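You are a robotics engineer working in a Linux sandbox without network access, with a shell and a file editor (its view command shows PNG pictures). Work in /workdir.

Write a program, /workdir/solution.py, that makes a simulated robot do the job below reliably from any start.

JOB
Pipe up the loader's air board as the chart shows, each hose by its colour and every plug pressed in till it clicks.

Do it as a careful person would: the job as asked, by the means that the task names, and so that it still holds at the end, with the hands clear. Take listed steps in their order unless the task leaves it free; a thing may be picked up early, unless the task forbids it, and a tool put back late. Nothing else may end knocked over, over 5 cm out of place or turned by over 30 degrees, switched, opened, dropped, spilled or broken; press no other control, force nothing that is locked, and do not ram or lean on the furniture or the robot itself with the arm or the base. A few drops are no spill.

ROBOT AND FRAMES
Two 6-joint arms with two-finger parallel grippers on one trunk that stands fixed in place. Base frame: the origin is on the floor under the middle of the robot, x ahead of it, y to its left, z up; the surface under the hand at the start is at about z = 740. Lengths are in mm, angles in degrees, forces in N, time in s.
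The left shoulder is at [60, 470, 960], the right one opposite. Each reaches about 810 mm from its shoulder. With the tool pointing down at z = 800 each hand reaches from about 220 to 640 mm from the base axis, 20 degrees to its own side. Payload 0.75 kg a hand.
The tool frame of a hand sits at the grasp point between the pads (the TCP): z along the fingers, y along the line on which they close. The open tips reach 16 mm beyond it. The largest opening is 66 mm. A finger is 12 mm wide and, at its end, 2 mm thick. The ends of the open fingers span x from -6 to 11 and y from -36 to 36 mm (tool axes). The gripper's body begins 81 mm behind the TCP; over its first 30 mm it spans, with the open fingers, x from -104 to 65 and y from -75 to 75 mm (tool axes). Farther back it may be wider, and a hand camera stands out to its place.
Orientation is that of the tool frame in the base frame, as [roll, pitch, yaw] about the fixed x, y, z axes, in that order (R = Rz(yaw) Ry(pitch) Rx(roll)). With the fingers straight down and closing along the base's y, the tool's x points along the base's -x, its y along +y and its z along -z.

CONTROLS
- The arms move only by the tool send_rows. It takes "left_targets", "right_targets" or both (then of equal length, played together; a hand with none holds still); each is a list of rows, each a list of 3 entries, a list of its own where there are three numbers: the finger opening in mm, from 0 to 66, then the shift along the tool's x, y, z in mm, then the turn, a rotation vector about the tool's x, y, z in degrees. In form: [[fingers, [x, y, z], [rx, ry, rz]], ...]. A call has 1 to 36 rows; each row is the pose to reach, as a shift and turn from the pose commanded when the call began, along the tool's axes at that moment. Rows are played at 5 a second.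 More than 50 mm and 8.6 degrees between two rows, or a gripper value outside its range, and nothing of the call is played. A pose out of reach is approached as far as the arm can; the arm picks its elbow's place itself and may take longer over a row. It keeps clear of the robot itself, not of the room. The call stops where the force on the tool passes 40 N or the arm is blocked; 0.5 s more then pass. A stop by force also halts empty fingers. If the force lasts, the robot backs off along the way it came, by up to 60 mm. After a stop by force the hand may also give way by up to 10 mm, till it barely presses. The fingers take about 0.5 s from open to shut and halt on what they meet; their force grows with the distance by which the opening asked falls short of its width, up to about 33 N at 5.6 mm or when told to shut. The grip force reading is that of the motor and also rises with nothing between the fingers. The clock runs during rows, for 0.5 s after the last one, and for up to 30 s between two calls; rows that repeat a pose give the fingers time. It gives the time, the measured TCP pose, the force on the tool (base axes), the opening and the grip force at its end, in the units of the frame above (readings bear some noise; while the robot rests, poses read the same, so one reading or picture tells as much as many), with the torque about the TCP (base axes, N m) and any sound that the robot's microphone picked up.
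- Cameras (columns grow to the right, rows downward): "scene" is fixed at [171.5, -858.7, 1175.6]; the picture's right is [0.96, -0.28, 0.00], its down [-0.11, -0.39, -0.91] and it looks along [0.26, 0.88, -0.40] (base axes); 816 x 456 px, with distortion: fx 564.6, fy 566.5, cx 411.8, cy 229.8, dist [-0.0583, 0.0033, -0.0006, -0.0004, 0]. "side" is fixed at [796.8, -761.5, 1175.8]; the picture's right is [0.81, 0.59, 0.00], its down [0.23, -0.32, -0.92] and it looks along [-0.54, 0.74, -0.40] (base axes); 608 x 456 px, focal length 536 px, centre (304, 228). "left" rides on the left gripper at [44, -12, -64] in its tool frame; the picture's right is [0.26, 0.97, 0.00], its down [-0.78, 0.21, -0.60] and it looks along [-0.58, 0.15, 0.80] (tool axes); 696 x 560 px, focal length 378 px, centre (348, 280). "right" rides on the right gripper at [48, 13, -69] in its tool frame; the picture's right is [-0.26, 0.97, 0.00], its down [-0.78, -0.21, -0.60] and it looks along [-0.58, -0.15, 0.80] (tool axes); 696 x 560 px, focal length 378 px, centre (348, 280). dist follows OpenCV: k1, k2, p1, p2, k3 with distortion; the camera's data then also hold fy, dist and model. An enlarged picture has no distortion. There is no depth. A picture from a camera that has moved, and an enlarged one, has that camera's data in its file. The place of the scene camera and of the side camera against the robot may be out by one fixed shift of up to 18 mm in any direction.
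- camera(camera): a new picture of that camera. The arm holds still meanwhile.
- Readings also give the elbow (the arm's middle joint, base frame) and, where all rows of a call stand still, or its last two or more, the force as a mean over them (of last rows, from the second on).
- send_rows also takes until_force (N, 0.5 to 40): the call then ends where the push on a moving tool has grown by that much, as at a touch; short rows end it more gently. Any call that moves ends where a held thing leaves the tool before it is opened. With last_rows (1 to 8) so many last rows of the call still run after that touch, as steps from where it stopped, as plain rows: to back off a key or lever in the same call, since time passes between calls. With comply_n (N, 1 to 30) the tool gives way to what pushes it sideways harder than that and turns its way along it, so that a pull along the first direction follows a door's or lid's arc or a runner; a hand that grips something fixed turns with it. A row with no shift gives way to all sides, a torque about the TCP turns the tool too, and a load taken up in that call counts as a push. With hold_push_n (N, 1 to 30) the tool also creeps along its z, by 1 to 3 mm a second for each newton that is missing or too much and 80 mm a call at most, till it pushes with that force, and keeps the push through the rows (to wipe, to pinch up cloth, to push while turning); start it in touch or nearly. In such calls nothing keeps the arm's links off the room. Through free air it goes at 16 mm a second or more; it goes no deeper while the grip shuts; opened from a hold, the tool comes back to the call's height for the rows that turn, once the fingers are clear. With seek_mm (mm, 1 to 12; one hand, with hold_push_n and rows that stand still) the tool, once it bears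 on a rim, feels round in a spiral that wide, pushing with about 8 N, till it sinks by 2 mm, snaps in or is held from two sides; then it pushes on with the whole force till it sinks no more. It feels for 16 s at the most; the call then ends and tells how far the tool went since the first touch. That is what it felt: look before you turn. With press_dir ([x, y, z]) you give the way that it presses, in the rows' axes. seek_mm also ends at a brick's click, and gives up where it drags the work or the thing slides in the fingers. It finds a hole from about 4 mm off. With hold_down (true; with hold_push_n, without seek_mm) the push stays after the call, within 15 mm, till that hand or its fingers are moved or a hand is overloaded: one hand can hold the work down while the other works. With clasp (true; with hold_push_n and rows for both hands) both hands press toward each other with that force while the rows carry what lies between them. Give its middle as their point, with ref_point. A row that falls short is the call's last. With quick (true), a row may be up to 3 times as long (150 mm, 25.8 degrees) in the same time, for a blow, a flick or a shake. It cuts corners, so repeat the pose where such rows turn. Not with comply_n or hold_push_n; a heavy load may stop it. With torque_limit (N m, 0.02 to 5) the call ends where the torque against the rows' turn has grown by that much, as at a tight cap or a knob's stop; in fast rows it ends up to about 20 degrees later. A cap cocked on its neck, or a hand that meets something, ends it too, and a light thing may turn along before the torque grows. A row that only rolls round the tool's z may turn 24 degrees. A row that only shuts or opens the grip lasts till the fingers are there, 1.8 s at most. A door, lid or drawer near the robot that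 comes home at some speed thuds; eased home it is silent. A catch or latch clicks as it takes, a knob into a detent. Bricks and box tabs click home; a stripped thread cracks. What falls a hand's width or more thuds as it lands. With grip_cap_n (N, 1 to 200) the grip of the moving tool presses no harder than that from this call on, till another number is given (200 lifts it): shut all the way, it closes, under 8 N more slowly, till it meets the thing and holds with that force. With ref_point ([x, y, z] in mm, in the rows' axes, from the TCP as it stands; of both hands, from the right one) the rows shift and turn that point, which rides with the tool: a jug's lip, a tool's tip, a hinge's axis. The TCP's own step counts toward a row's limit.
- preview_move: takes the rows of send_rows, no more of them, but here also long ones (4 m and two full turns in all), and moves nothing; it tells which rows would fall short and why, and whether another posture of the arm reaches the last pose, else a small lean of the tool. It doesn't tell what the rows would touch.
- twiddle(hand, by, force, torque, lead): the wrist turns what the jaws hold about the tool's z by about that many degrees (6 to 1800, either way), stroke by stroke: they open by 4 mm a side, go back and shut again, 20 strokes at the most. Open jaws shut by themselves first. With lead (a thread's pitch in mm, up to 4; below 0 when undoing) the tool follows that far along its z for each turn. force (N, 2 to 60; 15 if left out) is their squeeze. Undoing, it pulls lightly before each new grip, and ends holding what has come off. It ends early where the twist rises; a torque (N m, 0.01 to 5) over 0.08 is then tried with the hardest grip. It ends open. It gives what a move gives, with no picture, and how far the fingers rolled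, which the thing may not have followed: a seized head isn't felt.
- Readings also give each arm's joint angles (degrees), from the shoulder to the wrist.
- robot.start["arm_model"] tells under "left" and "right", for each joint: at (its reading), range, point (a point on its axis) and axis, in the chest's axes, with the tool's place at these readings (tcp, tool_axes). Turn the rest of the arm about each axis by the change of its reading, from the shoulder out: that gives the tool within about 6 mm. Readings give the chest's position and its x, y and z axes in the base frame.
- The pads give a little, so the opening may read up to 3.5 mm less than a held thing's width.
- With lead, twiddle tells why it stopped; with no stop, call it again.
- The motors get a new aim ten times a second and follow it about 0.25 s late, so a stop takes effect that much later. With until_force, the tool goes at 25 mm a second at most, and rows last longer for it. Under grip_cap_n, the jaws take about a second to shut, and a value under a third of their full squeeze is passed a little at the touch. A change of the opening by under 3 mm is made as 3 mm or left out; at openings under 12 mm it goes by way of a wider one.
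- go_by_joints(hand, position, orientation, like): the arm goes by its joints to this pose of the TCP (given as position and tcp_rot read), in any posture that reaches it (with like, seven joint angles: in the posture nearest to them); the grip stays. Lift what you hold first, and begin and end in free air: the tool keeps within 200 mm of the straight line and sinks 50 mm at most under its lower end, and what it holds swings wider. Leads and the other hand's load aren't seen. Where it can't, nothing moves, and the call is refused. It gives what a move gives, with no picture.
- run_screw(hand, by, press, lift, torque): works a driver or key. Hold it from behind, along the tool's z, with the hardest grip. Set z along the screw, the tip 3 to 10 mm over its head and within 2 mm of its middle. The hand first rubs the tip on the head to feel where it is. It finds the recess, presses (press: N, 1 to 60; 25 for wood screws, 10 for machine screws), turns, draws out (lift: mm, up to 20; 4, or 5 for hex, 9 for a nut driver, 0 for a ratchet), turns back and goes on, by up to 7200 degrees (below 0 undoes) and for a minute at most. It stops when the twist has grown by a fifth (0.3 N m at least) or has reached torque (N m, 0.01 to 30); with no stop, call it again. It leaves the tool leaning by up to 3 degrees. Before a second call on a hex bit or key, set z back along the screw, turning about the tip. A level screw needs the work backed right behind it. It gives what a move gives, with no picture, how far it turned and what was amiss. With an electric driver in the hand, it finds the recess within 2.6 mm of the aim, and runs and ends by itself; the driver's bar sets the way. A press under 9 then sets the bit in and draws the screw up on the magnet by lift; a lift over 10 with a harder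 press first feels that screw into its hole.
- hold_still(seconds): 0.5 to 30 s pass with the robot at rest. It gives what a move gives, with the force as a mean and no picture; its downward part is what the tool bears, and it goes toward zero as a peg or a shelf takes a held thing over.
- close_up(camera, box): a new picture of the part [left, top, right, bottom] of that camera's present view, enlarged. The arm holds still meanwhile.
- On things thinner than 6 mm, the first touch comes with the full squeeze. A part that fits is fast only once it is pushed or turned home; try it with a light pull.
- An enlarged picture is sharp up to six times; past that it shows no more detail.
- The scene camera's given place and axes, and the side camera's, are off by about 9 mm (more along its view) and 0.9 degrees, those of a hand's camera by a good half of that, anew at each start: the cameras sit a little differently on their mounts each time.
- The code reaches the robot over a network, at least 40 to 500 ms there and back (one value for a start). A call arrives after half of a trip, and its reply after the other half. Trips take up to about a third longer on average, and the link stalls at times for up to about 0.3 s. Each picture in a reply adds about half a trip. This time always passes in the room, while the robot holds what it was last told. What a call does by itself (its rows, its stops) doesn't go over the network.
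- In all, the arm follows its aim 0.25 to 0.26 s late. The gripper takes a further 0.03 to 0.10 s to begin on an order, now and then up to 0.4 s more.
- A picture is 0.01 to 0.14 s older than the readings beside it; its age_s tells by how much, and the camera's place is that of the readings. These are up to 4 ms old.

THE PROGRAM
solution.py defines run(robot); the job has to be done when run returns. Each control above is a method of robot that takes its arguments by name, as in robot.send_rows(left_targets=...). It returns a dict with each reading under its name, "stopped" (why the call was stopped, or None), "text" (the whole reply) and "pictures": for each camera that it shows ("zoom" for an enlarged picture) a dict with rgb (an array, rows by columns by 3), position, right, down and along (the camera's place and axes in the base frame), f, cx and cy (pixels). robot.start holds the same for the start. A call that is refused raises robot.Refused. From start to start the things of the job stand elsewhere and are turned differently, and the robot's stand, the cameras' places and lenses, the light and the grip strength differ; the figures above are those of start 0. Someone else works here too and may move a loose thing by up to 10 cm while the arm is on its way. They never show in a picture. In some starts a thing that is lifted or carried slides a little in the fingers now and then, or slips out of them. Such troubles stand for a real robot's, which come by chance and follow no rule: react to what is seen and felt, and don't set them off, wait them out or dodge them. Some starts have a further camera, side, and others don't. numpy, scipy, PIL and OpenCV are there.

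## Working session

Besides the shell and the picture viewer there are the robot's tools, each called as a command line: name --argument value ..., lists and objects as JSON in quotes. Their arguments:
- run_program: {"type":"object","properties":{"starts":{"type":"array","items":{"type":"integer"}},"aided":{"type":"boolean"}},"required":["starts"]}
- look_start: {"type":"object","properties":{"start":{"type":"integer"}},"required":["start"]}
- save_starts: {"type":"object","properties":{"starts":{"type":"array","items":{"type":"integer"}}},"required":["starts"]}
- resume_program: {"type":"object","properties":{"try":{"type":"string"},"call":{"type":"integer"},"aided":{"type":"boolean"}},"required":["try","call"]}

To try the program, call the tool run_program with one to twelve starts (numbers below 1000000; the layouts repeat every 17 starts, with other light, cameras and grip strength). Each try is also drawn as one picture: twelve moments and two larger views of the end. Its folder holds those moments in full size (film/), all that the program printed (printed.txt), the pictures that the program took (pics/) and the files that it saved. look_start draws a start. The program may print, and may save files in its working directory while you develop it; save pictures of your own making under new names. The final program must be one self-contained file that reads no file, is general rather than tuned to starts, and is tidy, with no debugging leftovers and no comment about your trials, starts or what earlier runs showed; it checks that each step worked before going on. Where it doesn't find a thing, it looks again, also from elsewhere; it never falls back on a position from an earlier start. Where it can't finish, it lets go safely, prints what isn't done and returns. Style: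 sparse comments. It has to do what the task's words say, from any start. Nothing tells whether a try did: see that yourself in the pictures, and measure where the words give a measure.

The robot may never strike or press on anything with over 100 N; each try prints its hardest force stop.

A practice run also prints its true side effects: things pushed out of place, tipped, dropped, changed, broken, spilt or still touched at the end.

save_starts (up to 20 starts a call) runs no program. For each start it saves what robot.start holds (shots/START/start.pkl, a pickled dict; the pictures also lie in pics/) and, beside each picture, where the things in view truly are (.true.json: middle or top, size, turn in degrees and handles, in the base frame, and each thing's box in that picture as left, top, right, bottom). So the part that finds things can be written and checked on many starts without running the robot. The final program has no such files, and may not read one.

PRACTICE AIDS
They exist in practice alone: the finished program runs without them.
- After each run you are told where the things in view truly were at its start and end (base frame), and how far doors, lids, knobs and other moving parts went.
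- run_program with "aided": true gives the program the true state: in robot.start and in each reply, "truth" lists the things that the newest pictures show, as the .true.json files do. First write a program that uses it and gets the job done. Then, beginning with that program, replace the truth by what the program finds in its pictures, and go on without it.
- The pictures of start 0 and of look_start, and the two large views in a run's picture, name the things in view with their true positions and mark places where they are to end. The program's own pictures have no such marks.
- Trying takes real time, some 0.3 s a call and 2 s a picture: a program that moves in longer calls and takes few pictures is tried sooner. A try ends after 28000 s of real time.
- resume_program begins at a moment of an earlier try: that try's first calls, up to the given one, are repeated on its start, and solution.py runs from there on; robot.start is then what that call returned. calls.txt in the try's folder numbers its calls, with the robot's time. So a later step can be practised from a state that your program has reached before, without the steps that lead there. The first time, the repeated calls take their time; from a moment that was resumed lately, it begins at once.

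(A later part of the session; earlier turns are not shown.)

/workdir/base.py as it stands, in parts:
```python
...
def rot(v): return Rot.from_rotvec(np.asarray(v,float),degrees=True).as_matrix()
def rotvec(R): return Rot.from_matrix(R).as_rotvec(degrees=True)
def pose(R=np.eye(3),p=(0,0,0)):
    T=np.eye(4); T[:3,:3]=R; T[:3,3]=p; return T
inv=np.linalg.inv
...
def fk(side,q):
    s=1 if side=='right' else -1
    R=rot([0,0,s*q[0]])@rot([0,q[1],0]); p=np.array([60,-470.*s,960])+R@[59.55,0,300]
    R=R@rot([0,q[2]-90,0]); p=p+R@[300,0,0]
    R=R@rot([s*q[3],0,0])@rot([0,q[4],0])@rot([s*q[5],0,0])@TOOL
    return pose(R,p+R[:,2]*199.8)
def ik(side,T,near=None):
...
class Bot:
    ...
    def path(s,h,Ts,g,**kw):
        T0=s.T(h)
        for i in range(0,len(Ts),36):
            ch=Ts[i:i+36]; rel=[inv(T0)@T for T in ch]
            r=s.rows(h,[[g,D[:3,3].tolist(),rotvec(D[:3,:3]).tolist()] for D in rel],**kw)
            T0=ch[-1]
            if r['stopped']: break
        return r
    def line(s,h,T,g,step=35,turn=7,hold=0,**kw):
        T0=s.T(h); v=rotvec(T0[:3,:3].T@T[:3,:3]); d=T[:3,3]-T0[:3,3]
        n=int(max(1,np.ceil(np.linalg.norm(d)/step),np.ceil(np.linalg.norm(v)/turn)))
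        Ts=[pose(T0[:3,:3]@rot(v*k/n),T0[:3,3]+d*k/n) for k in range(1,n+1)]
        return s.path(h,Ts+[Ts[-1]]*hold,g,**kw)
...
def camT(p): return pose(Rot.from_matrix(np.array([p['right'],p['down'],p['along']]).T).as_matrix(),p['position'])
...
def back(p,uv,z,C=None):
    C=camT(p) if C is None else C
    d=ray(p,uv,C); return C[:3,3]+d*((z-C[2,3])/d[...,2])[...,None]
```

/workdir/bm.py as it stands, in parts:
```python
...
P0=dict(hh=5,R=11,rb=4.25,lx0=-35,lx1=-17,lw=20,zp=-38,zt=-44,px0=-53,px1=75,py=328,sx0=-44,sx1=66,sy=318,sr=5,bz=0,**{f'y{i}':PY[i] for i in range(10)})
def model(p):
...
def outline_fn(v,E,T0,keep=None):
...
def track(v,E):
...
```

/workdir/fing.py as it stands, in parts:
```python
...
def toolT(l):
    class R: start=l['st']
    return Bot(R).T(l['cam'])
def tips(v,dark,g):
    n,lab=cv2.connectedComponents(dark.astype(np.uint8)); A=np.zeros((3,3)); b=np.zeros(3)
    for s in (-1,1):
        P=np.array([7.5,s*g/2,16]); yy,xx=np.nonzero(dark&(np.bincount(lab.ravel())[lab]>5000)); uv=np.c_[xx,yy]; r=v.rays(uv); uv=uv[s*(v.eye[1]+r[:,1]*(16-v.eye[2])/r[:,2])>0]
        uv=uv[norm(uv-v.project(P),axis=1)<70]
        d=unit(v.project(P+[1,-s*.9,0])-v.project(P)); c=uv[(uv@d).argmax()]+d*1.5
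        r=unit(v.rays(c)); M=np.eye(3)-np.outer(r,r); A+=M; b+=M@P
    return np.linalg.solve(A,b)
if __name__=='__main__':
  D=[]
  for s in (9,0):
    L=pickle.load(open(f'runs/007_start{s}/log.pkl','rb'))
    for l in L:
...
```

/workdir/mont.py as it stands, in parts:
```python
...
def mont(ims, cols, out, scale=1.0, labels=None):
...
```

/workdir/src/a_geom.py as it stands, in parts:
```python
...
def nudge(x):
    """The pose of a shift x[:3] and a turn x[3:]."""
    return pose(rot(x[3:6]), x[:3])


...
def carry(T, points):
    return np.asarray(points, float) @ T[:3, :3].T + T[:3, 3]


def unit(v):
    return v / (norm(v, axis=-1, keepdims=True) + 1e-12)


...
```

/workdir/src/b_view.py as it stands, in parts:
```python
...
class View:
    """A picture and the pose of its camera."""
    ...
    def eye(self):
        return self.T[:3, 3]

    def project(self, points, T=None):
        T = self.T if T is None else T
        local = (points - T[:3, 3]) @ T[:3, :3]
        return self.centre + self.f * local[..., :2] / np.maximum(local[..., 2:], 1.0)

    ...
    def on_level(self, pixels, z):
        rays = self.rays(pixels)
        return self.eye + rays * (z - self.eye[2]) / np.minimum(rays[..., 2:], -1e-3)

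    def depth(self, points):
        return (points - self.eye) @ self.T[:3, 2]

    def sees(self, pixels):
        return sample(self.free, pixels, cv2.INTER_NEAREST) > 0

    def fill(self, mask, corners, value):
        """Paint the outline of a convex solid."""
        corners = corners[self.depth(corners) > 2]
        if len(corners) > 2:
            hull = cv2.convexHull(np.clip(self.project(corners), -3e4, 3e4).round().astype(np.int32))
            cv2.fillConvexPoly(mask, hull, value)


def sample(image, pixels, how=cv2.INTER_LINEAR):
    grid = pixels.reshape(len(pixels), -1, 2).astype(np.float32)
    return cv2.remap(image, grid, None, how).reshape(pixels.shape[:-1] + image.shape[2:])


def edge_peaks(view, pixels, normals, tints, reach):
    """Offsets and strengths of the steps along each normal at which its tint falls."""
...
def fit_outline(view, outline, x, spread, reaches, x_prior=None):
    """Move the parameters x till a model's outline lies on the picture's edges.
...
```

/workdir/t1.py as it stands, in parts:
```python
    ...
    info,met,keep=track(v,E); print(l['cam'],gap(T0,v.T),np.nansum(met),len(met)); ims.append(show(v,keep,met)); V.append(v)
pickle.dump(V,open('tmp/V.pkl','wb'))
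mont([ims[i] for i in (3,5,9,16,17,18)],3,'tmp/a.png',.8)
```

View /workdir/tmp/a.png

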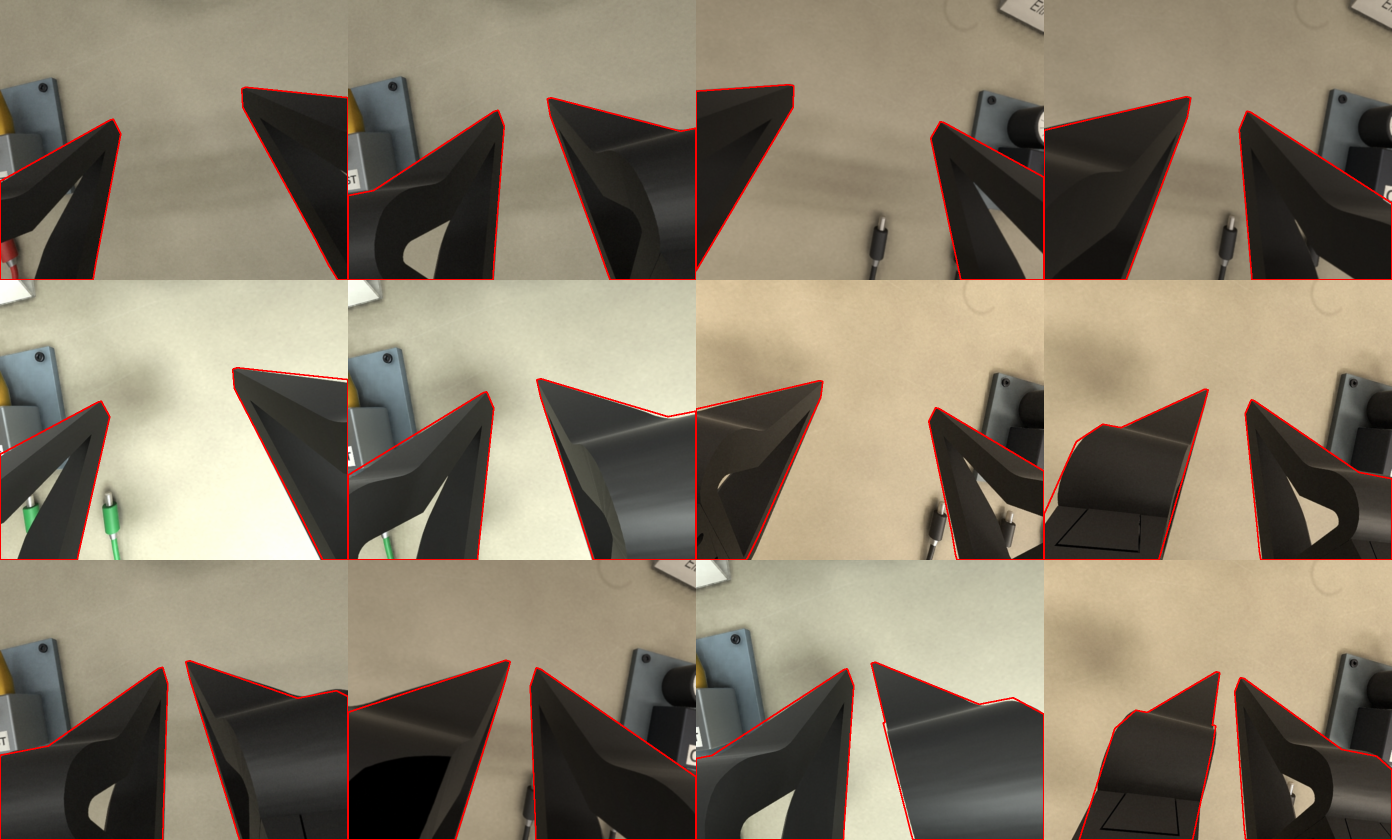

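```bash
cd /workdir; cat > cal.py <<'E'
from bm import *; from mont import *; import fing
from base import fk,ik
np.set_printoptions(precision=2,suppress=True,linewidth=200)
FING=[[(16,-2.5,7.5,0,2),(-40,-23,20,6,24)],[(-40,-23,20,6,24),(-47,-25,27.5,7,24),(-53,-25,28,7,26),(-81,-15,17,9,24)]]
def mask(v,X,g):
    for s in (-1,1):
        for k in FING: v.fill(v.free,carry(v.T@inv(X),[(x,s*(g/2+y),z) for z,a,b,c,t in k for x in (a,b) for y in (c,t)]),0)
    v.free=cv2.erode(v.free,np.ones((9,9),np.uint8))
def grav(h,q):
    def U(q):
        T=fk(h,q); return (T@[-10,0,-120,1])[2]
    return -np.array([(U(q+d)-U(q-d))/np.radians(.2) for d in np.eye(6)*.1])/[1e9,400,300,60,60,10]
def pred(p,h,q,G,X):
    return inv(nudge(p[:6])@B0)@fk(h,q+p[6:12]+p[12:18]*G+p[24:30]*np.tanh(G*8))@nudge(p[18:24])@X
SP=np.r_[20,20,5,.5,.5,2,[2]*6,[.7]*6,2,2,2,1,1,1,[.3]*6]
def solve(p,h,O,X):
    def res(p): return np.concatenate([W@gap(T,pred(p,h,q,G,X)) for q,G,T,W in O]+[p/SP])
    return least_squares(res,p,loss='soft_l1',f_scale=2,max_nfev=8).x
def white(info): return np.linalg.cholesky(inv(inv(info+1e-6*np.eye(6))*2+np.diag([.5,.5,.5,.15,.15,.15])**2)).T
if __name__=='__main__':
  import os
  P=pickle.load(open('tmp/P.pkl','rb')) if os.path.exists('tmp/P.pkl') else P0
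  K=pickle.load(open('tmp/K.pkl','rb')) if os.path.exists('tmp/K.pkl') else {}
  E=model(P); V=[]
  for s in (9,0):
    L=pickle.load(open(f'runs/007_start{s}/log.pkl','rb'))
    B0=pose(rot([0,0,.4]),[531.6,52.2,784]) if s==9 else pose(rot([0,0,0]),[533,-45,784])
    for h in ('right','left'):
        l=[l for l in L if l['cam']==h and l['tag']=='fing'][0]
        v=View(l['pic'],inv(fing.toolT(l))@camT(l['pic'])); G=v.rgb.mean(2); X0=v.T.copy(); X=X0.copy(); X[:3,3]=fing.tips(v,G<.5*np.percentile(G,80),66)
        gain=np.array([165,155,132])/np.median(v.rgb[:150,200:500].reshape(-1,3),0)
        p=K.get((s,h),np.zeros(30)); O=[]; sc=[]
        for l in L:
            if l['cam']!=h or l['tag']: continue
            q=ik(h,fing.toolT(l)); G=grav(h,q); v=View(l['pic'],pred(p,h,q,G,X),gain); mask(v,X,66); T0=v.T
            if (s,h) in K:
                keep=[]; x,info,met=fit_outline(v,outline_fn(v,E,T0,keep),np.zeros(6),[4,4,4,1,1,1],[20,12,8,5,3,3]); v.T=T0@nudge(x)
            else: info,met,keep=track(v,E)
            f=np.nanmean(met); sc.append(f)
            if f>.27:
                O.append((q,G,v.T,white(info))); V.append(v)
                if (s,h) not in K: p=solve(p,h,O,X)
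        p=solve(p,h,O,X); K[s,h]=p
        print(s,h,np.array(sc)); print(p.reshape(-1,6))
        print(np.std([gap(T@inv(X),pred(p,h,q,G,X)@inv(X)) for q,G,T,W in O],0))
        pickle.dump((O,X,B0,p),open(f'tmp/O{s}{h}.pkl','wb'))
  pickle.dump(K,open('tmp/K.pkl','wb'))
  names=[k for k in P if k not in('y0','y9','sx0','sx1','sy','sr')]
  for reach in (8,6,4,3):
    E=model(P); dE=[(model({**P,k:P[k]+.01})-E)[:,:3] for k in names]; H=np.eye(len(names))*.1; g=np.zeros(len(names))
    for v in V:
        keep=[]; x,info,met=fit_outline(v,outline_fn(v,E,v.T,keep),np.zeros(6),[4,4,4,1,1,1],[5,3]); v.T=v.T@nudge(x)
        draw,n,t=outline_fn(v,E,v.T,keep)(np.zeros(6)); ok,uv,_=keep
        off,st=edge_peaks(v,uv,n,t,reach); m=st/(1+(off/(reach/3))**2/2)**2; b=m.argmax(1); r=np.arange(len(b)); w=m[r,b]; e=off[r,b]
        A=np.stack([((draw(d)-uv)*n).sum(1)*1e3 for d in np.eye(6)*1e-3],1); J=np.stack([((v.project(E[ok,:3]+d[ok])-uv)*n).sum(1)*100 for d in dE],1)
        J=J-A@np.linalg.solve(A.T@(A*w[:,None])+np.eye(6)*.01,A.T@(J*w[:,None])); H+=J.T@(J*w[:,None]); g+=J.T@(w*e)
    for k,d in zip(names,np.linalg.solve(H,g)): P[k]+=d
    print({k:round(float(x),2) for k,x in P.items()})
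  pickle.dump(P,open('tmp/P.pkl','wb'))
  for v in V: v.rgb=np.clip(v.rgb,0,255).astype(np.uint8)
  pickle.dump(V,open('tmp/V.pkl','wb'))
E
time python3 cal.py | grep -v '^ *\[\[\?' | tail -5; python3 cal.py
```

```text
0 left [0.54 0.54 0.45 0.35 0.41 0.56 0.32 0.41 0.52 0.55 0.41 0.42 0.5  0.51 0.45 0.41 0.42 0.5  0.51 0.35 0.38 0.43 0.5  0.52 0.43 0.43]
{'hh': 5.6, 'R': 10.99, 'rb': 3.66, 'lx0': -35.93, 'lx1': -17.82, 'lw': 20.09, 'zp': -42.06, 'zt': -44.11, 'px0': -54.94, 'px1': 74.33, 'py': 328.8, 'sx0': -44.0, 'sx1': 66.0, 'sy': 318.0, 'sr': 5.0, 'bz': 0.37, 'y0': 270.0, 'y1': 174.97, 'y2': 89.88, 'y3': 44.82, 'y4': -0.23, 'y5': -45.29, 'y6': -90.31, 'y7': -160.24, 'y8': -205.17, 'y9': -280.0}
{'hh': 5.67, 'R': 11.01, 'rb': 3.69, 'lx0': -36.04, 'lx1': -17.88, 'lw': 20.09, 'zp': -43.84, 'zt': -44.64, 'px0': -55.39, 'px1': 74.52, 'py': 329.43, 'sx0': -44.0, 'sx1': 66.0, 'sy': 318.0, 'sr': 5.0, 'bz': 0.41, 'y0': 270.0, 'y1': 174.97, 'y2': 89.86, 'y3': 44.81, 'y4': -0.25, 'y5': -45.29, 'y6': -90.3, 'y7': -160.24, 'y8': -205.16, 'y9': -280.0}
{'hh': 5.67, 'R': 11.05, 'rb': 3.69, 'lx0': -36.06, 'lx1': -17.88, 'lw': 20.09, 'zp': -44.43, 'zt': -49.0, 'px0': -55.21, 'px1': 74.89, 'py': 329.77, 'sx0': -44.0, 'sx1': 66.0, 'sy': 318.0, 'sr': 5.0, 'bz': 0.44, 'y0': 270.0, 'y1': 174.98, 'y2': 89.89, 'y3': 44.84, 'y4': -0.21, 'y5': -45.26, 'y6': -90.26, 'y7': -160.22, 'y8': -205.13, 'y9': -280.0}
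{'hh': 5.65, 'R': 11.08, 'rb': 3.69, 'lx0': -36.06, 'lx1': -17.88, 'lw': 20.09, 'zp': -44.59, 'zt': -51.26, 'px0': -54.97, 'px1': 75.11, 'py': 329.91, 'sx0': -44.0, 'sx1': 66.0, 'sy': 318.0, 'sr': 5.0, 'bz': 0.46, 'y0': 270.0, 'y1': 174.99, 'y2': 89.9, 'y3': 44.87, 'y4': -0.18, 'y5': -45.23, 'y6': -90.23, 'y7': -160.19, 'y8': -205.12, 'y9': -280.0}
9 right [0.77 0.54 0.65 0.72 0.77 0.8  0.76 0.7  0.52 0.69 0.74 0.65 0.79 0.78 0.8  0.76 0.72 0.79 0.8  0.79 0.76 0.76 0.78 0.8  0.71 0.75]
[[ 1.24  0.17  7.7   0.01  0.29 -0.38]
 [ 0.49  0.22  0.43 -1.7  -1.45 -0.8 ]
 [-0.   -0.03 -0.03  0.05  0.01 -0.01]
 [ 0.43 -0.16  0.64 -0.58  0.04 -0.2 ]
 [ 0.    0.    0.01 -0.02 -0.01 -0.02]]
[0.25 0.21 0.1  0.06 0.09 0.02]
9 left [0.68 0.71 0.62 0.6  0.55 0.68 0.58 0.65 0.71 0.62 0.7  0.69 0.63 0.72 0.71 0.59 0.71 0.74 0.66 0.74 0.7  0.77 0.79 0.68 0.71 0.71]
[[-3.47 -7.08 17.48 -0.89 -0.55 -2.61]
 [ 3.84 -1.47  0.55 -4.76 -1.09  4.45]
 [-0.    0.12 -0.22 -0.24 -0.08  0.04]
 [ 0.8   0.06 -0.31  0.01  0.28 -0.78]
 [-0.    0.05 -0.01 -0.08 -0.03  0.05]]
[0.42 0.32 0.42 0.15 0.12 0.09]
0 right [0.83 0.72 0.74 0.75 0.8  0.8  0.82 0.71 0.79 0.61 0.68 0.57 0.67 0.66 0.75 0.76 0.79 0.78 0.83 0.81 0.8  0.75 0.69 0.8  0.76 0.72]
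[[15.45 -0.32  9.35  0.19  0.04 -2.22]
 [-1.8   0.18 -0.15 -1.25  1.22 -2.01]
 [ 0.   -0.04  0.06 -0.1  -0.09 -0.  ]
 [ 0.93  0.06  0.31  0.01 -0.62 -0.43]
 [-0.   -0.    0.   -0.01  0.01 -0.  ]]
[0.26 0.26 0.15 0.08 0.12 0.04]
0 left [0.79 0.8  0.73 0.77 0.68 0.77 0.57 0.65 0.82 0.81 0.77 0.72 0.8  0.8  0.76 0.75 0.83 0.77 0.79 0.59 0.66 0.83 0.77 0.84 0.8  0.76]
[[ 2.01 -1.37  4.42  0.32  0.09 -0.44]
 [-0.24  0.42 -0.19  2.06 -1.26 -2.09]
 [-0.   -0.01 -0.06  0.    0.06  0.  ]
 [ 0.81 -0.42  0.55 -0.45  0.07  0.48]
 [-0.    0.01 -0.    0.06 -0.02  0.  ]]
[0.35 0.25 0.2  0.09 0.11 0.04]
{'hh': 5.72, 'R': 10.99, 'rb': 3.7, 'lx0': -36.08, 'lx1': -17.89, 'lw': 20.09, 'zp': -44.6, 'zt': -51.64, 'px0': -54.92, 'px1': 75.0, 'py': 329.85, 'sx0': -44.0, 'sx1': 66.0, 'sy': 318.0, 'sr': 5.0, 'bz': 0.39, 'y0': 270.0, 'y1': 174.98, 'y2': 89.9, 'y3': 44.85, 'y4': -0.19, 'y5': -45.24, 'y6': -90.26, 'y7': -160.19, 'y8': -205.12, 'y9': -280.0}
{'hh': 5.71, 'R': 11.01, 'rb': 3.7, 'lx0': -36.07, 'lx1': -17.88, 'lw': 20.09, 'zp': -44.58, 'zt': -51.62, 'px0': -54.93, 'px1': 74.99, 'py': 329.85, 'sx0': -44.0, 'sx1': 66.0, 'sy': 318.0, 'sr': 5.0, 'bz': 0.4, 'y0': 270.0, 'y1': 174.97, 'y2': 89.89, 'y3': 44.85, 'y4': -0.2, 'y5': -45.25, 'y6': -90.26, 'y7': -160.2, 'y8': -205.12, 'y9': -280.0}
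{'hh': 5.68, 'R': 11.04, 'rb': 3.7, 'lx0': -36.06, 'lx1': -17.88, 'lw': 20.09, 'zp': -44.59, 'zt': -51.6, 'px0': -54.91, 'px1': 75.06, 'py': 329.89, 'sx0': -44.0, 'sx1': 66.0, 'sy': 318.0, 'sr': 5.0, 'bz': 0.43, 'y0': 270.0, 'y1': 174.98, 'y2': 89.89, 'y3': 44.86, 'y4': -0.19, 'y5': -45.24, 'y6': -90.24, 'y7': -160.19, 'y8': -205.11, 'y9': -280.0}
{'hh': 5.66, 'R': 11.07, 'rb': 3.69, 'lx0': -36.06, 'lx1': -17.88, 'lw': 20.09, 'zp': -44.6, 'zt': -51.58, 'px0': -54.91, 'px1': 75.13, 'py': 329.92, 'sx0': -44.0, 'sx1': 66.0, 'sy': 318.0, 'sr': 5.0, 'bz': 0.46, 'y0': 270.0, 'y1': 174.99, 'y2': 89.9, 'y3': 44.87, 'y4': -0.17, 'y5': -45.22, 'y6': -90.22, 'y7': -160.18, 'y8': -205.11, 'y9': -280.0}
real	0m31.739s
user	0m31.738s
sys	0m0.596s
```

```bash
cd /workdir; cat > t1.py <<'E'
from bm import *; from mont import *
V=pickle.load(open('tmp/V.pkl','rb')); s=2.6
def orth(G,n):
    A=[]
    for v in V:
        uv=v.project(G); c=unit(v.eye-G)@n; ok=v.sees(uv)&(v.depth(G)>20)&(c>.55)
        a=sample(v.rgb,uv).astype(np.float16); a[~ok]=np.nan; A.append(a)
    A=np.array(A[::2]); return np.nan_to_num(np.concatenate([np.nanmedian(A[:,i:i+20].astype(np.float32),0) for i in range(0,A.shape[1],20)]))[...,::-1].astype(np.uint8).copy()
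ys=np.arange(340,-340,-1/s); out=[]
for a0,a1,f,n in ((85,-60,lambda a,y:(a,y,a*0-5.7),EZ),(5,-55,lambda a,y:(a*0-40,y,a),-EX)):
    A,Y=np.meshgrid(np.arange(a0,a1,-1/s),ys,indexing='ij'); im=orth(np.stack(f(A,Y),-1),n)
    im=cv2.copyMakeBorder(im,0,22,0,0,0)
    for y in range(-320,321,20): x=int((340-y)*s); cv2.line(im,(x,len(im)-28),(x,len(im)-16),(0,255,255)); cv2.putText(im,str(y),(x-14,len(im)-4),0,.35,(0,255,255))
    for a in range(-50,a0,10): r=int((a0-a)*s); cv2.putText(im,str(a),(0,r+3),0,.35,(0,0,255)); im[r,30::13]=(0,0,255)
    out.append(im)
cv2.imwrite('tmp/a.png',np.vstack(out))
E
python3 -W ignore t1.py
```

```text
(no output)
```

View /workdir/tmp/a.png

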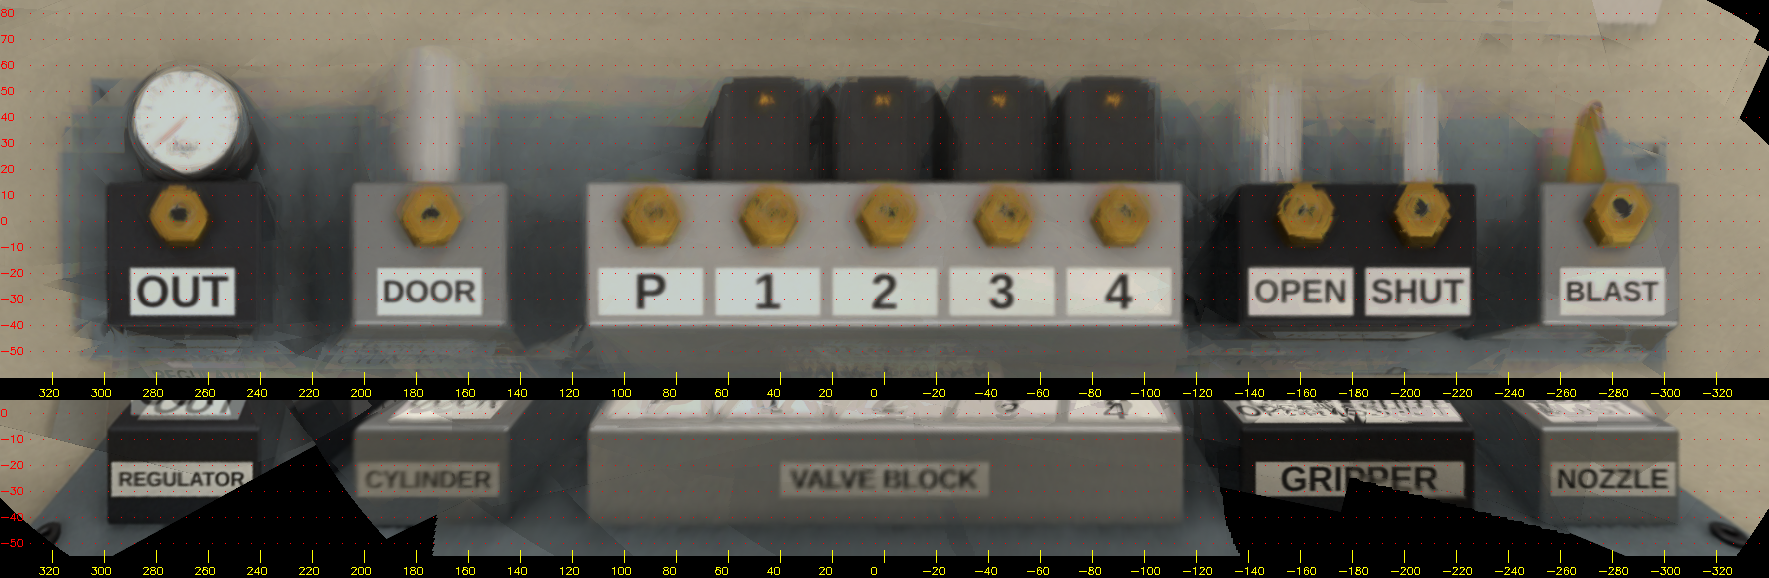

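```bash
cd /workdir; cat > t1.py <<'E'
from cal import *; import cal
L=pickle.load(open('runs/003_start0/log.pkl','rb'))
ims=[]
for h in ('right','left'):
  O,X,cal.B0,p=pickle.load(open(f'tmp/O0{h}.pkl','rb')); B=nudge(p[:6])@cal.B0; print(B[:3,3],rotvec(B[:3,:3]))
  for l in [l for l in L if l['cam']==h][11:13]:
    q=ik(h,fing.toolT(l)); v=View(l['pic'],pred(p,h,q,grav(h,q),X))
    hsv=cv2.cvtColor(l['pic']['rgb'],cv2.COLOR_RGB2HSV); m=((hsv[...,1]>130)&(hsv[...,2]>60)).astype(np.uint8); m[:,560:]=0; m[:,:100]=0
    d=cv2.distanceTransform(m,cv2.DIST_L2,5); 
    if d.max()<10: continue
    y,x=np.nonzero(d>d.max()*.95); c=v.on_level(np.array([x[len(x)//2],y[len(x)//2]]),-44.3); print(c,v.eye)
    A,Y=np.meshgrid(np.arange(35,-35,-.1),np.arange(20,-20,-.1),indexing='ij')
    im=sample(v.rgb,v.project(c+np.stack([A,Y,A*0],-1)))[...,::-1].astype(np.uint8).copy(); im[::50,::5]=(0,0,255); im[::5,::50]=(0,0,255); ims.append(im)
mont(ims,4,'tmp/a.png')
from base import back
d=pickle.load(open('shots/9/start.pkl','rb'))['pictures']['scene']; e=pickle.load(open('shots/13/start.pkl','rb'))['pictures']['scene']
def und(p,uv): return cv2.undistortPoints(np.array(uv,float)[:,None],np.array([[p['f'],0,p['cx']],[0,p['fy'],p['cy']],[0,0,1]]),np.array(p['dist']))[:,0]*[p['f'],p['fy']]+[p['cx'],p['cy']]
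for z in (740,770,800,830,840):
    print(z,back(d,und(d,[(146,128),(150,145),(656,170),(160,165)]),z)[:,:2].round().tolist(),back(e,und(e,[(247,404),(323,142)]),z)[:,:2].round().tolist())
import json
for k in (0,):
    print([t for l in pickle.load(open('runs/005_start9/log.pkl','rb')) for t in l['truth'] if 'chart' in t['name']][:1])
E
python3 -W ignore t1.py
```

```text
[546.81 -68.52 792.79] [ 0.19  0.04 -2.22]
[-105.93  -54.87  -44.3 ] [-134.54 -110.14  110.03]
[-186.15 -167.09  -44.3 ] [-127.72 -262.19  122.19]
[535.83 -54.88 787.33] [ 0.32  0.09 -0.44]
[-108.66  193.99  -44.3 ] [-134.08  218.08  120.02]
740 [[128.0, -671.0], [177.0, -644.0], [102.0, 649.0], [230.0, -598.0]] [[149.0, -519.0], [158.0, 907.0]]
770 [[145.0, -648.0], [192.0, -621.0], [120.0, 633.0], [244.0, -578.0]] [[160.0, -553.0], [167.0, 770.0]]
800 [[162.0, -625.0], [208.0, -599.0], [137.0, 617.0], [258.0, -557.0]] [[170.0, -588.0], [177.0, 634.0]]
830 [[179.0, -603.0], [223.0, -577.0], [155.0, 600.0], [272.0, -536.0]] [[181.0, -623.0], [187.0, 497.0]]
840 [[185.0, -595.0], [228.0, -570.0], [161.0, 595.0], [277.0, -529.0]] [[184.0, -635.0], [191.0, 452.0]]
[{'name': 'hose chart', 'centre': [776.0, 156.0, 873.0], 'size': [420.0, 193.0, 265.0], 'yaw': -97.0, 'tilt': 0, 'foot_top_z': [740.0, 1005.0]}]
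```

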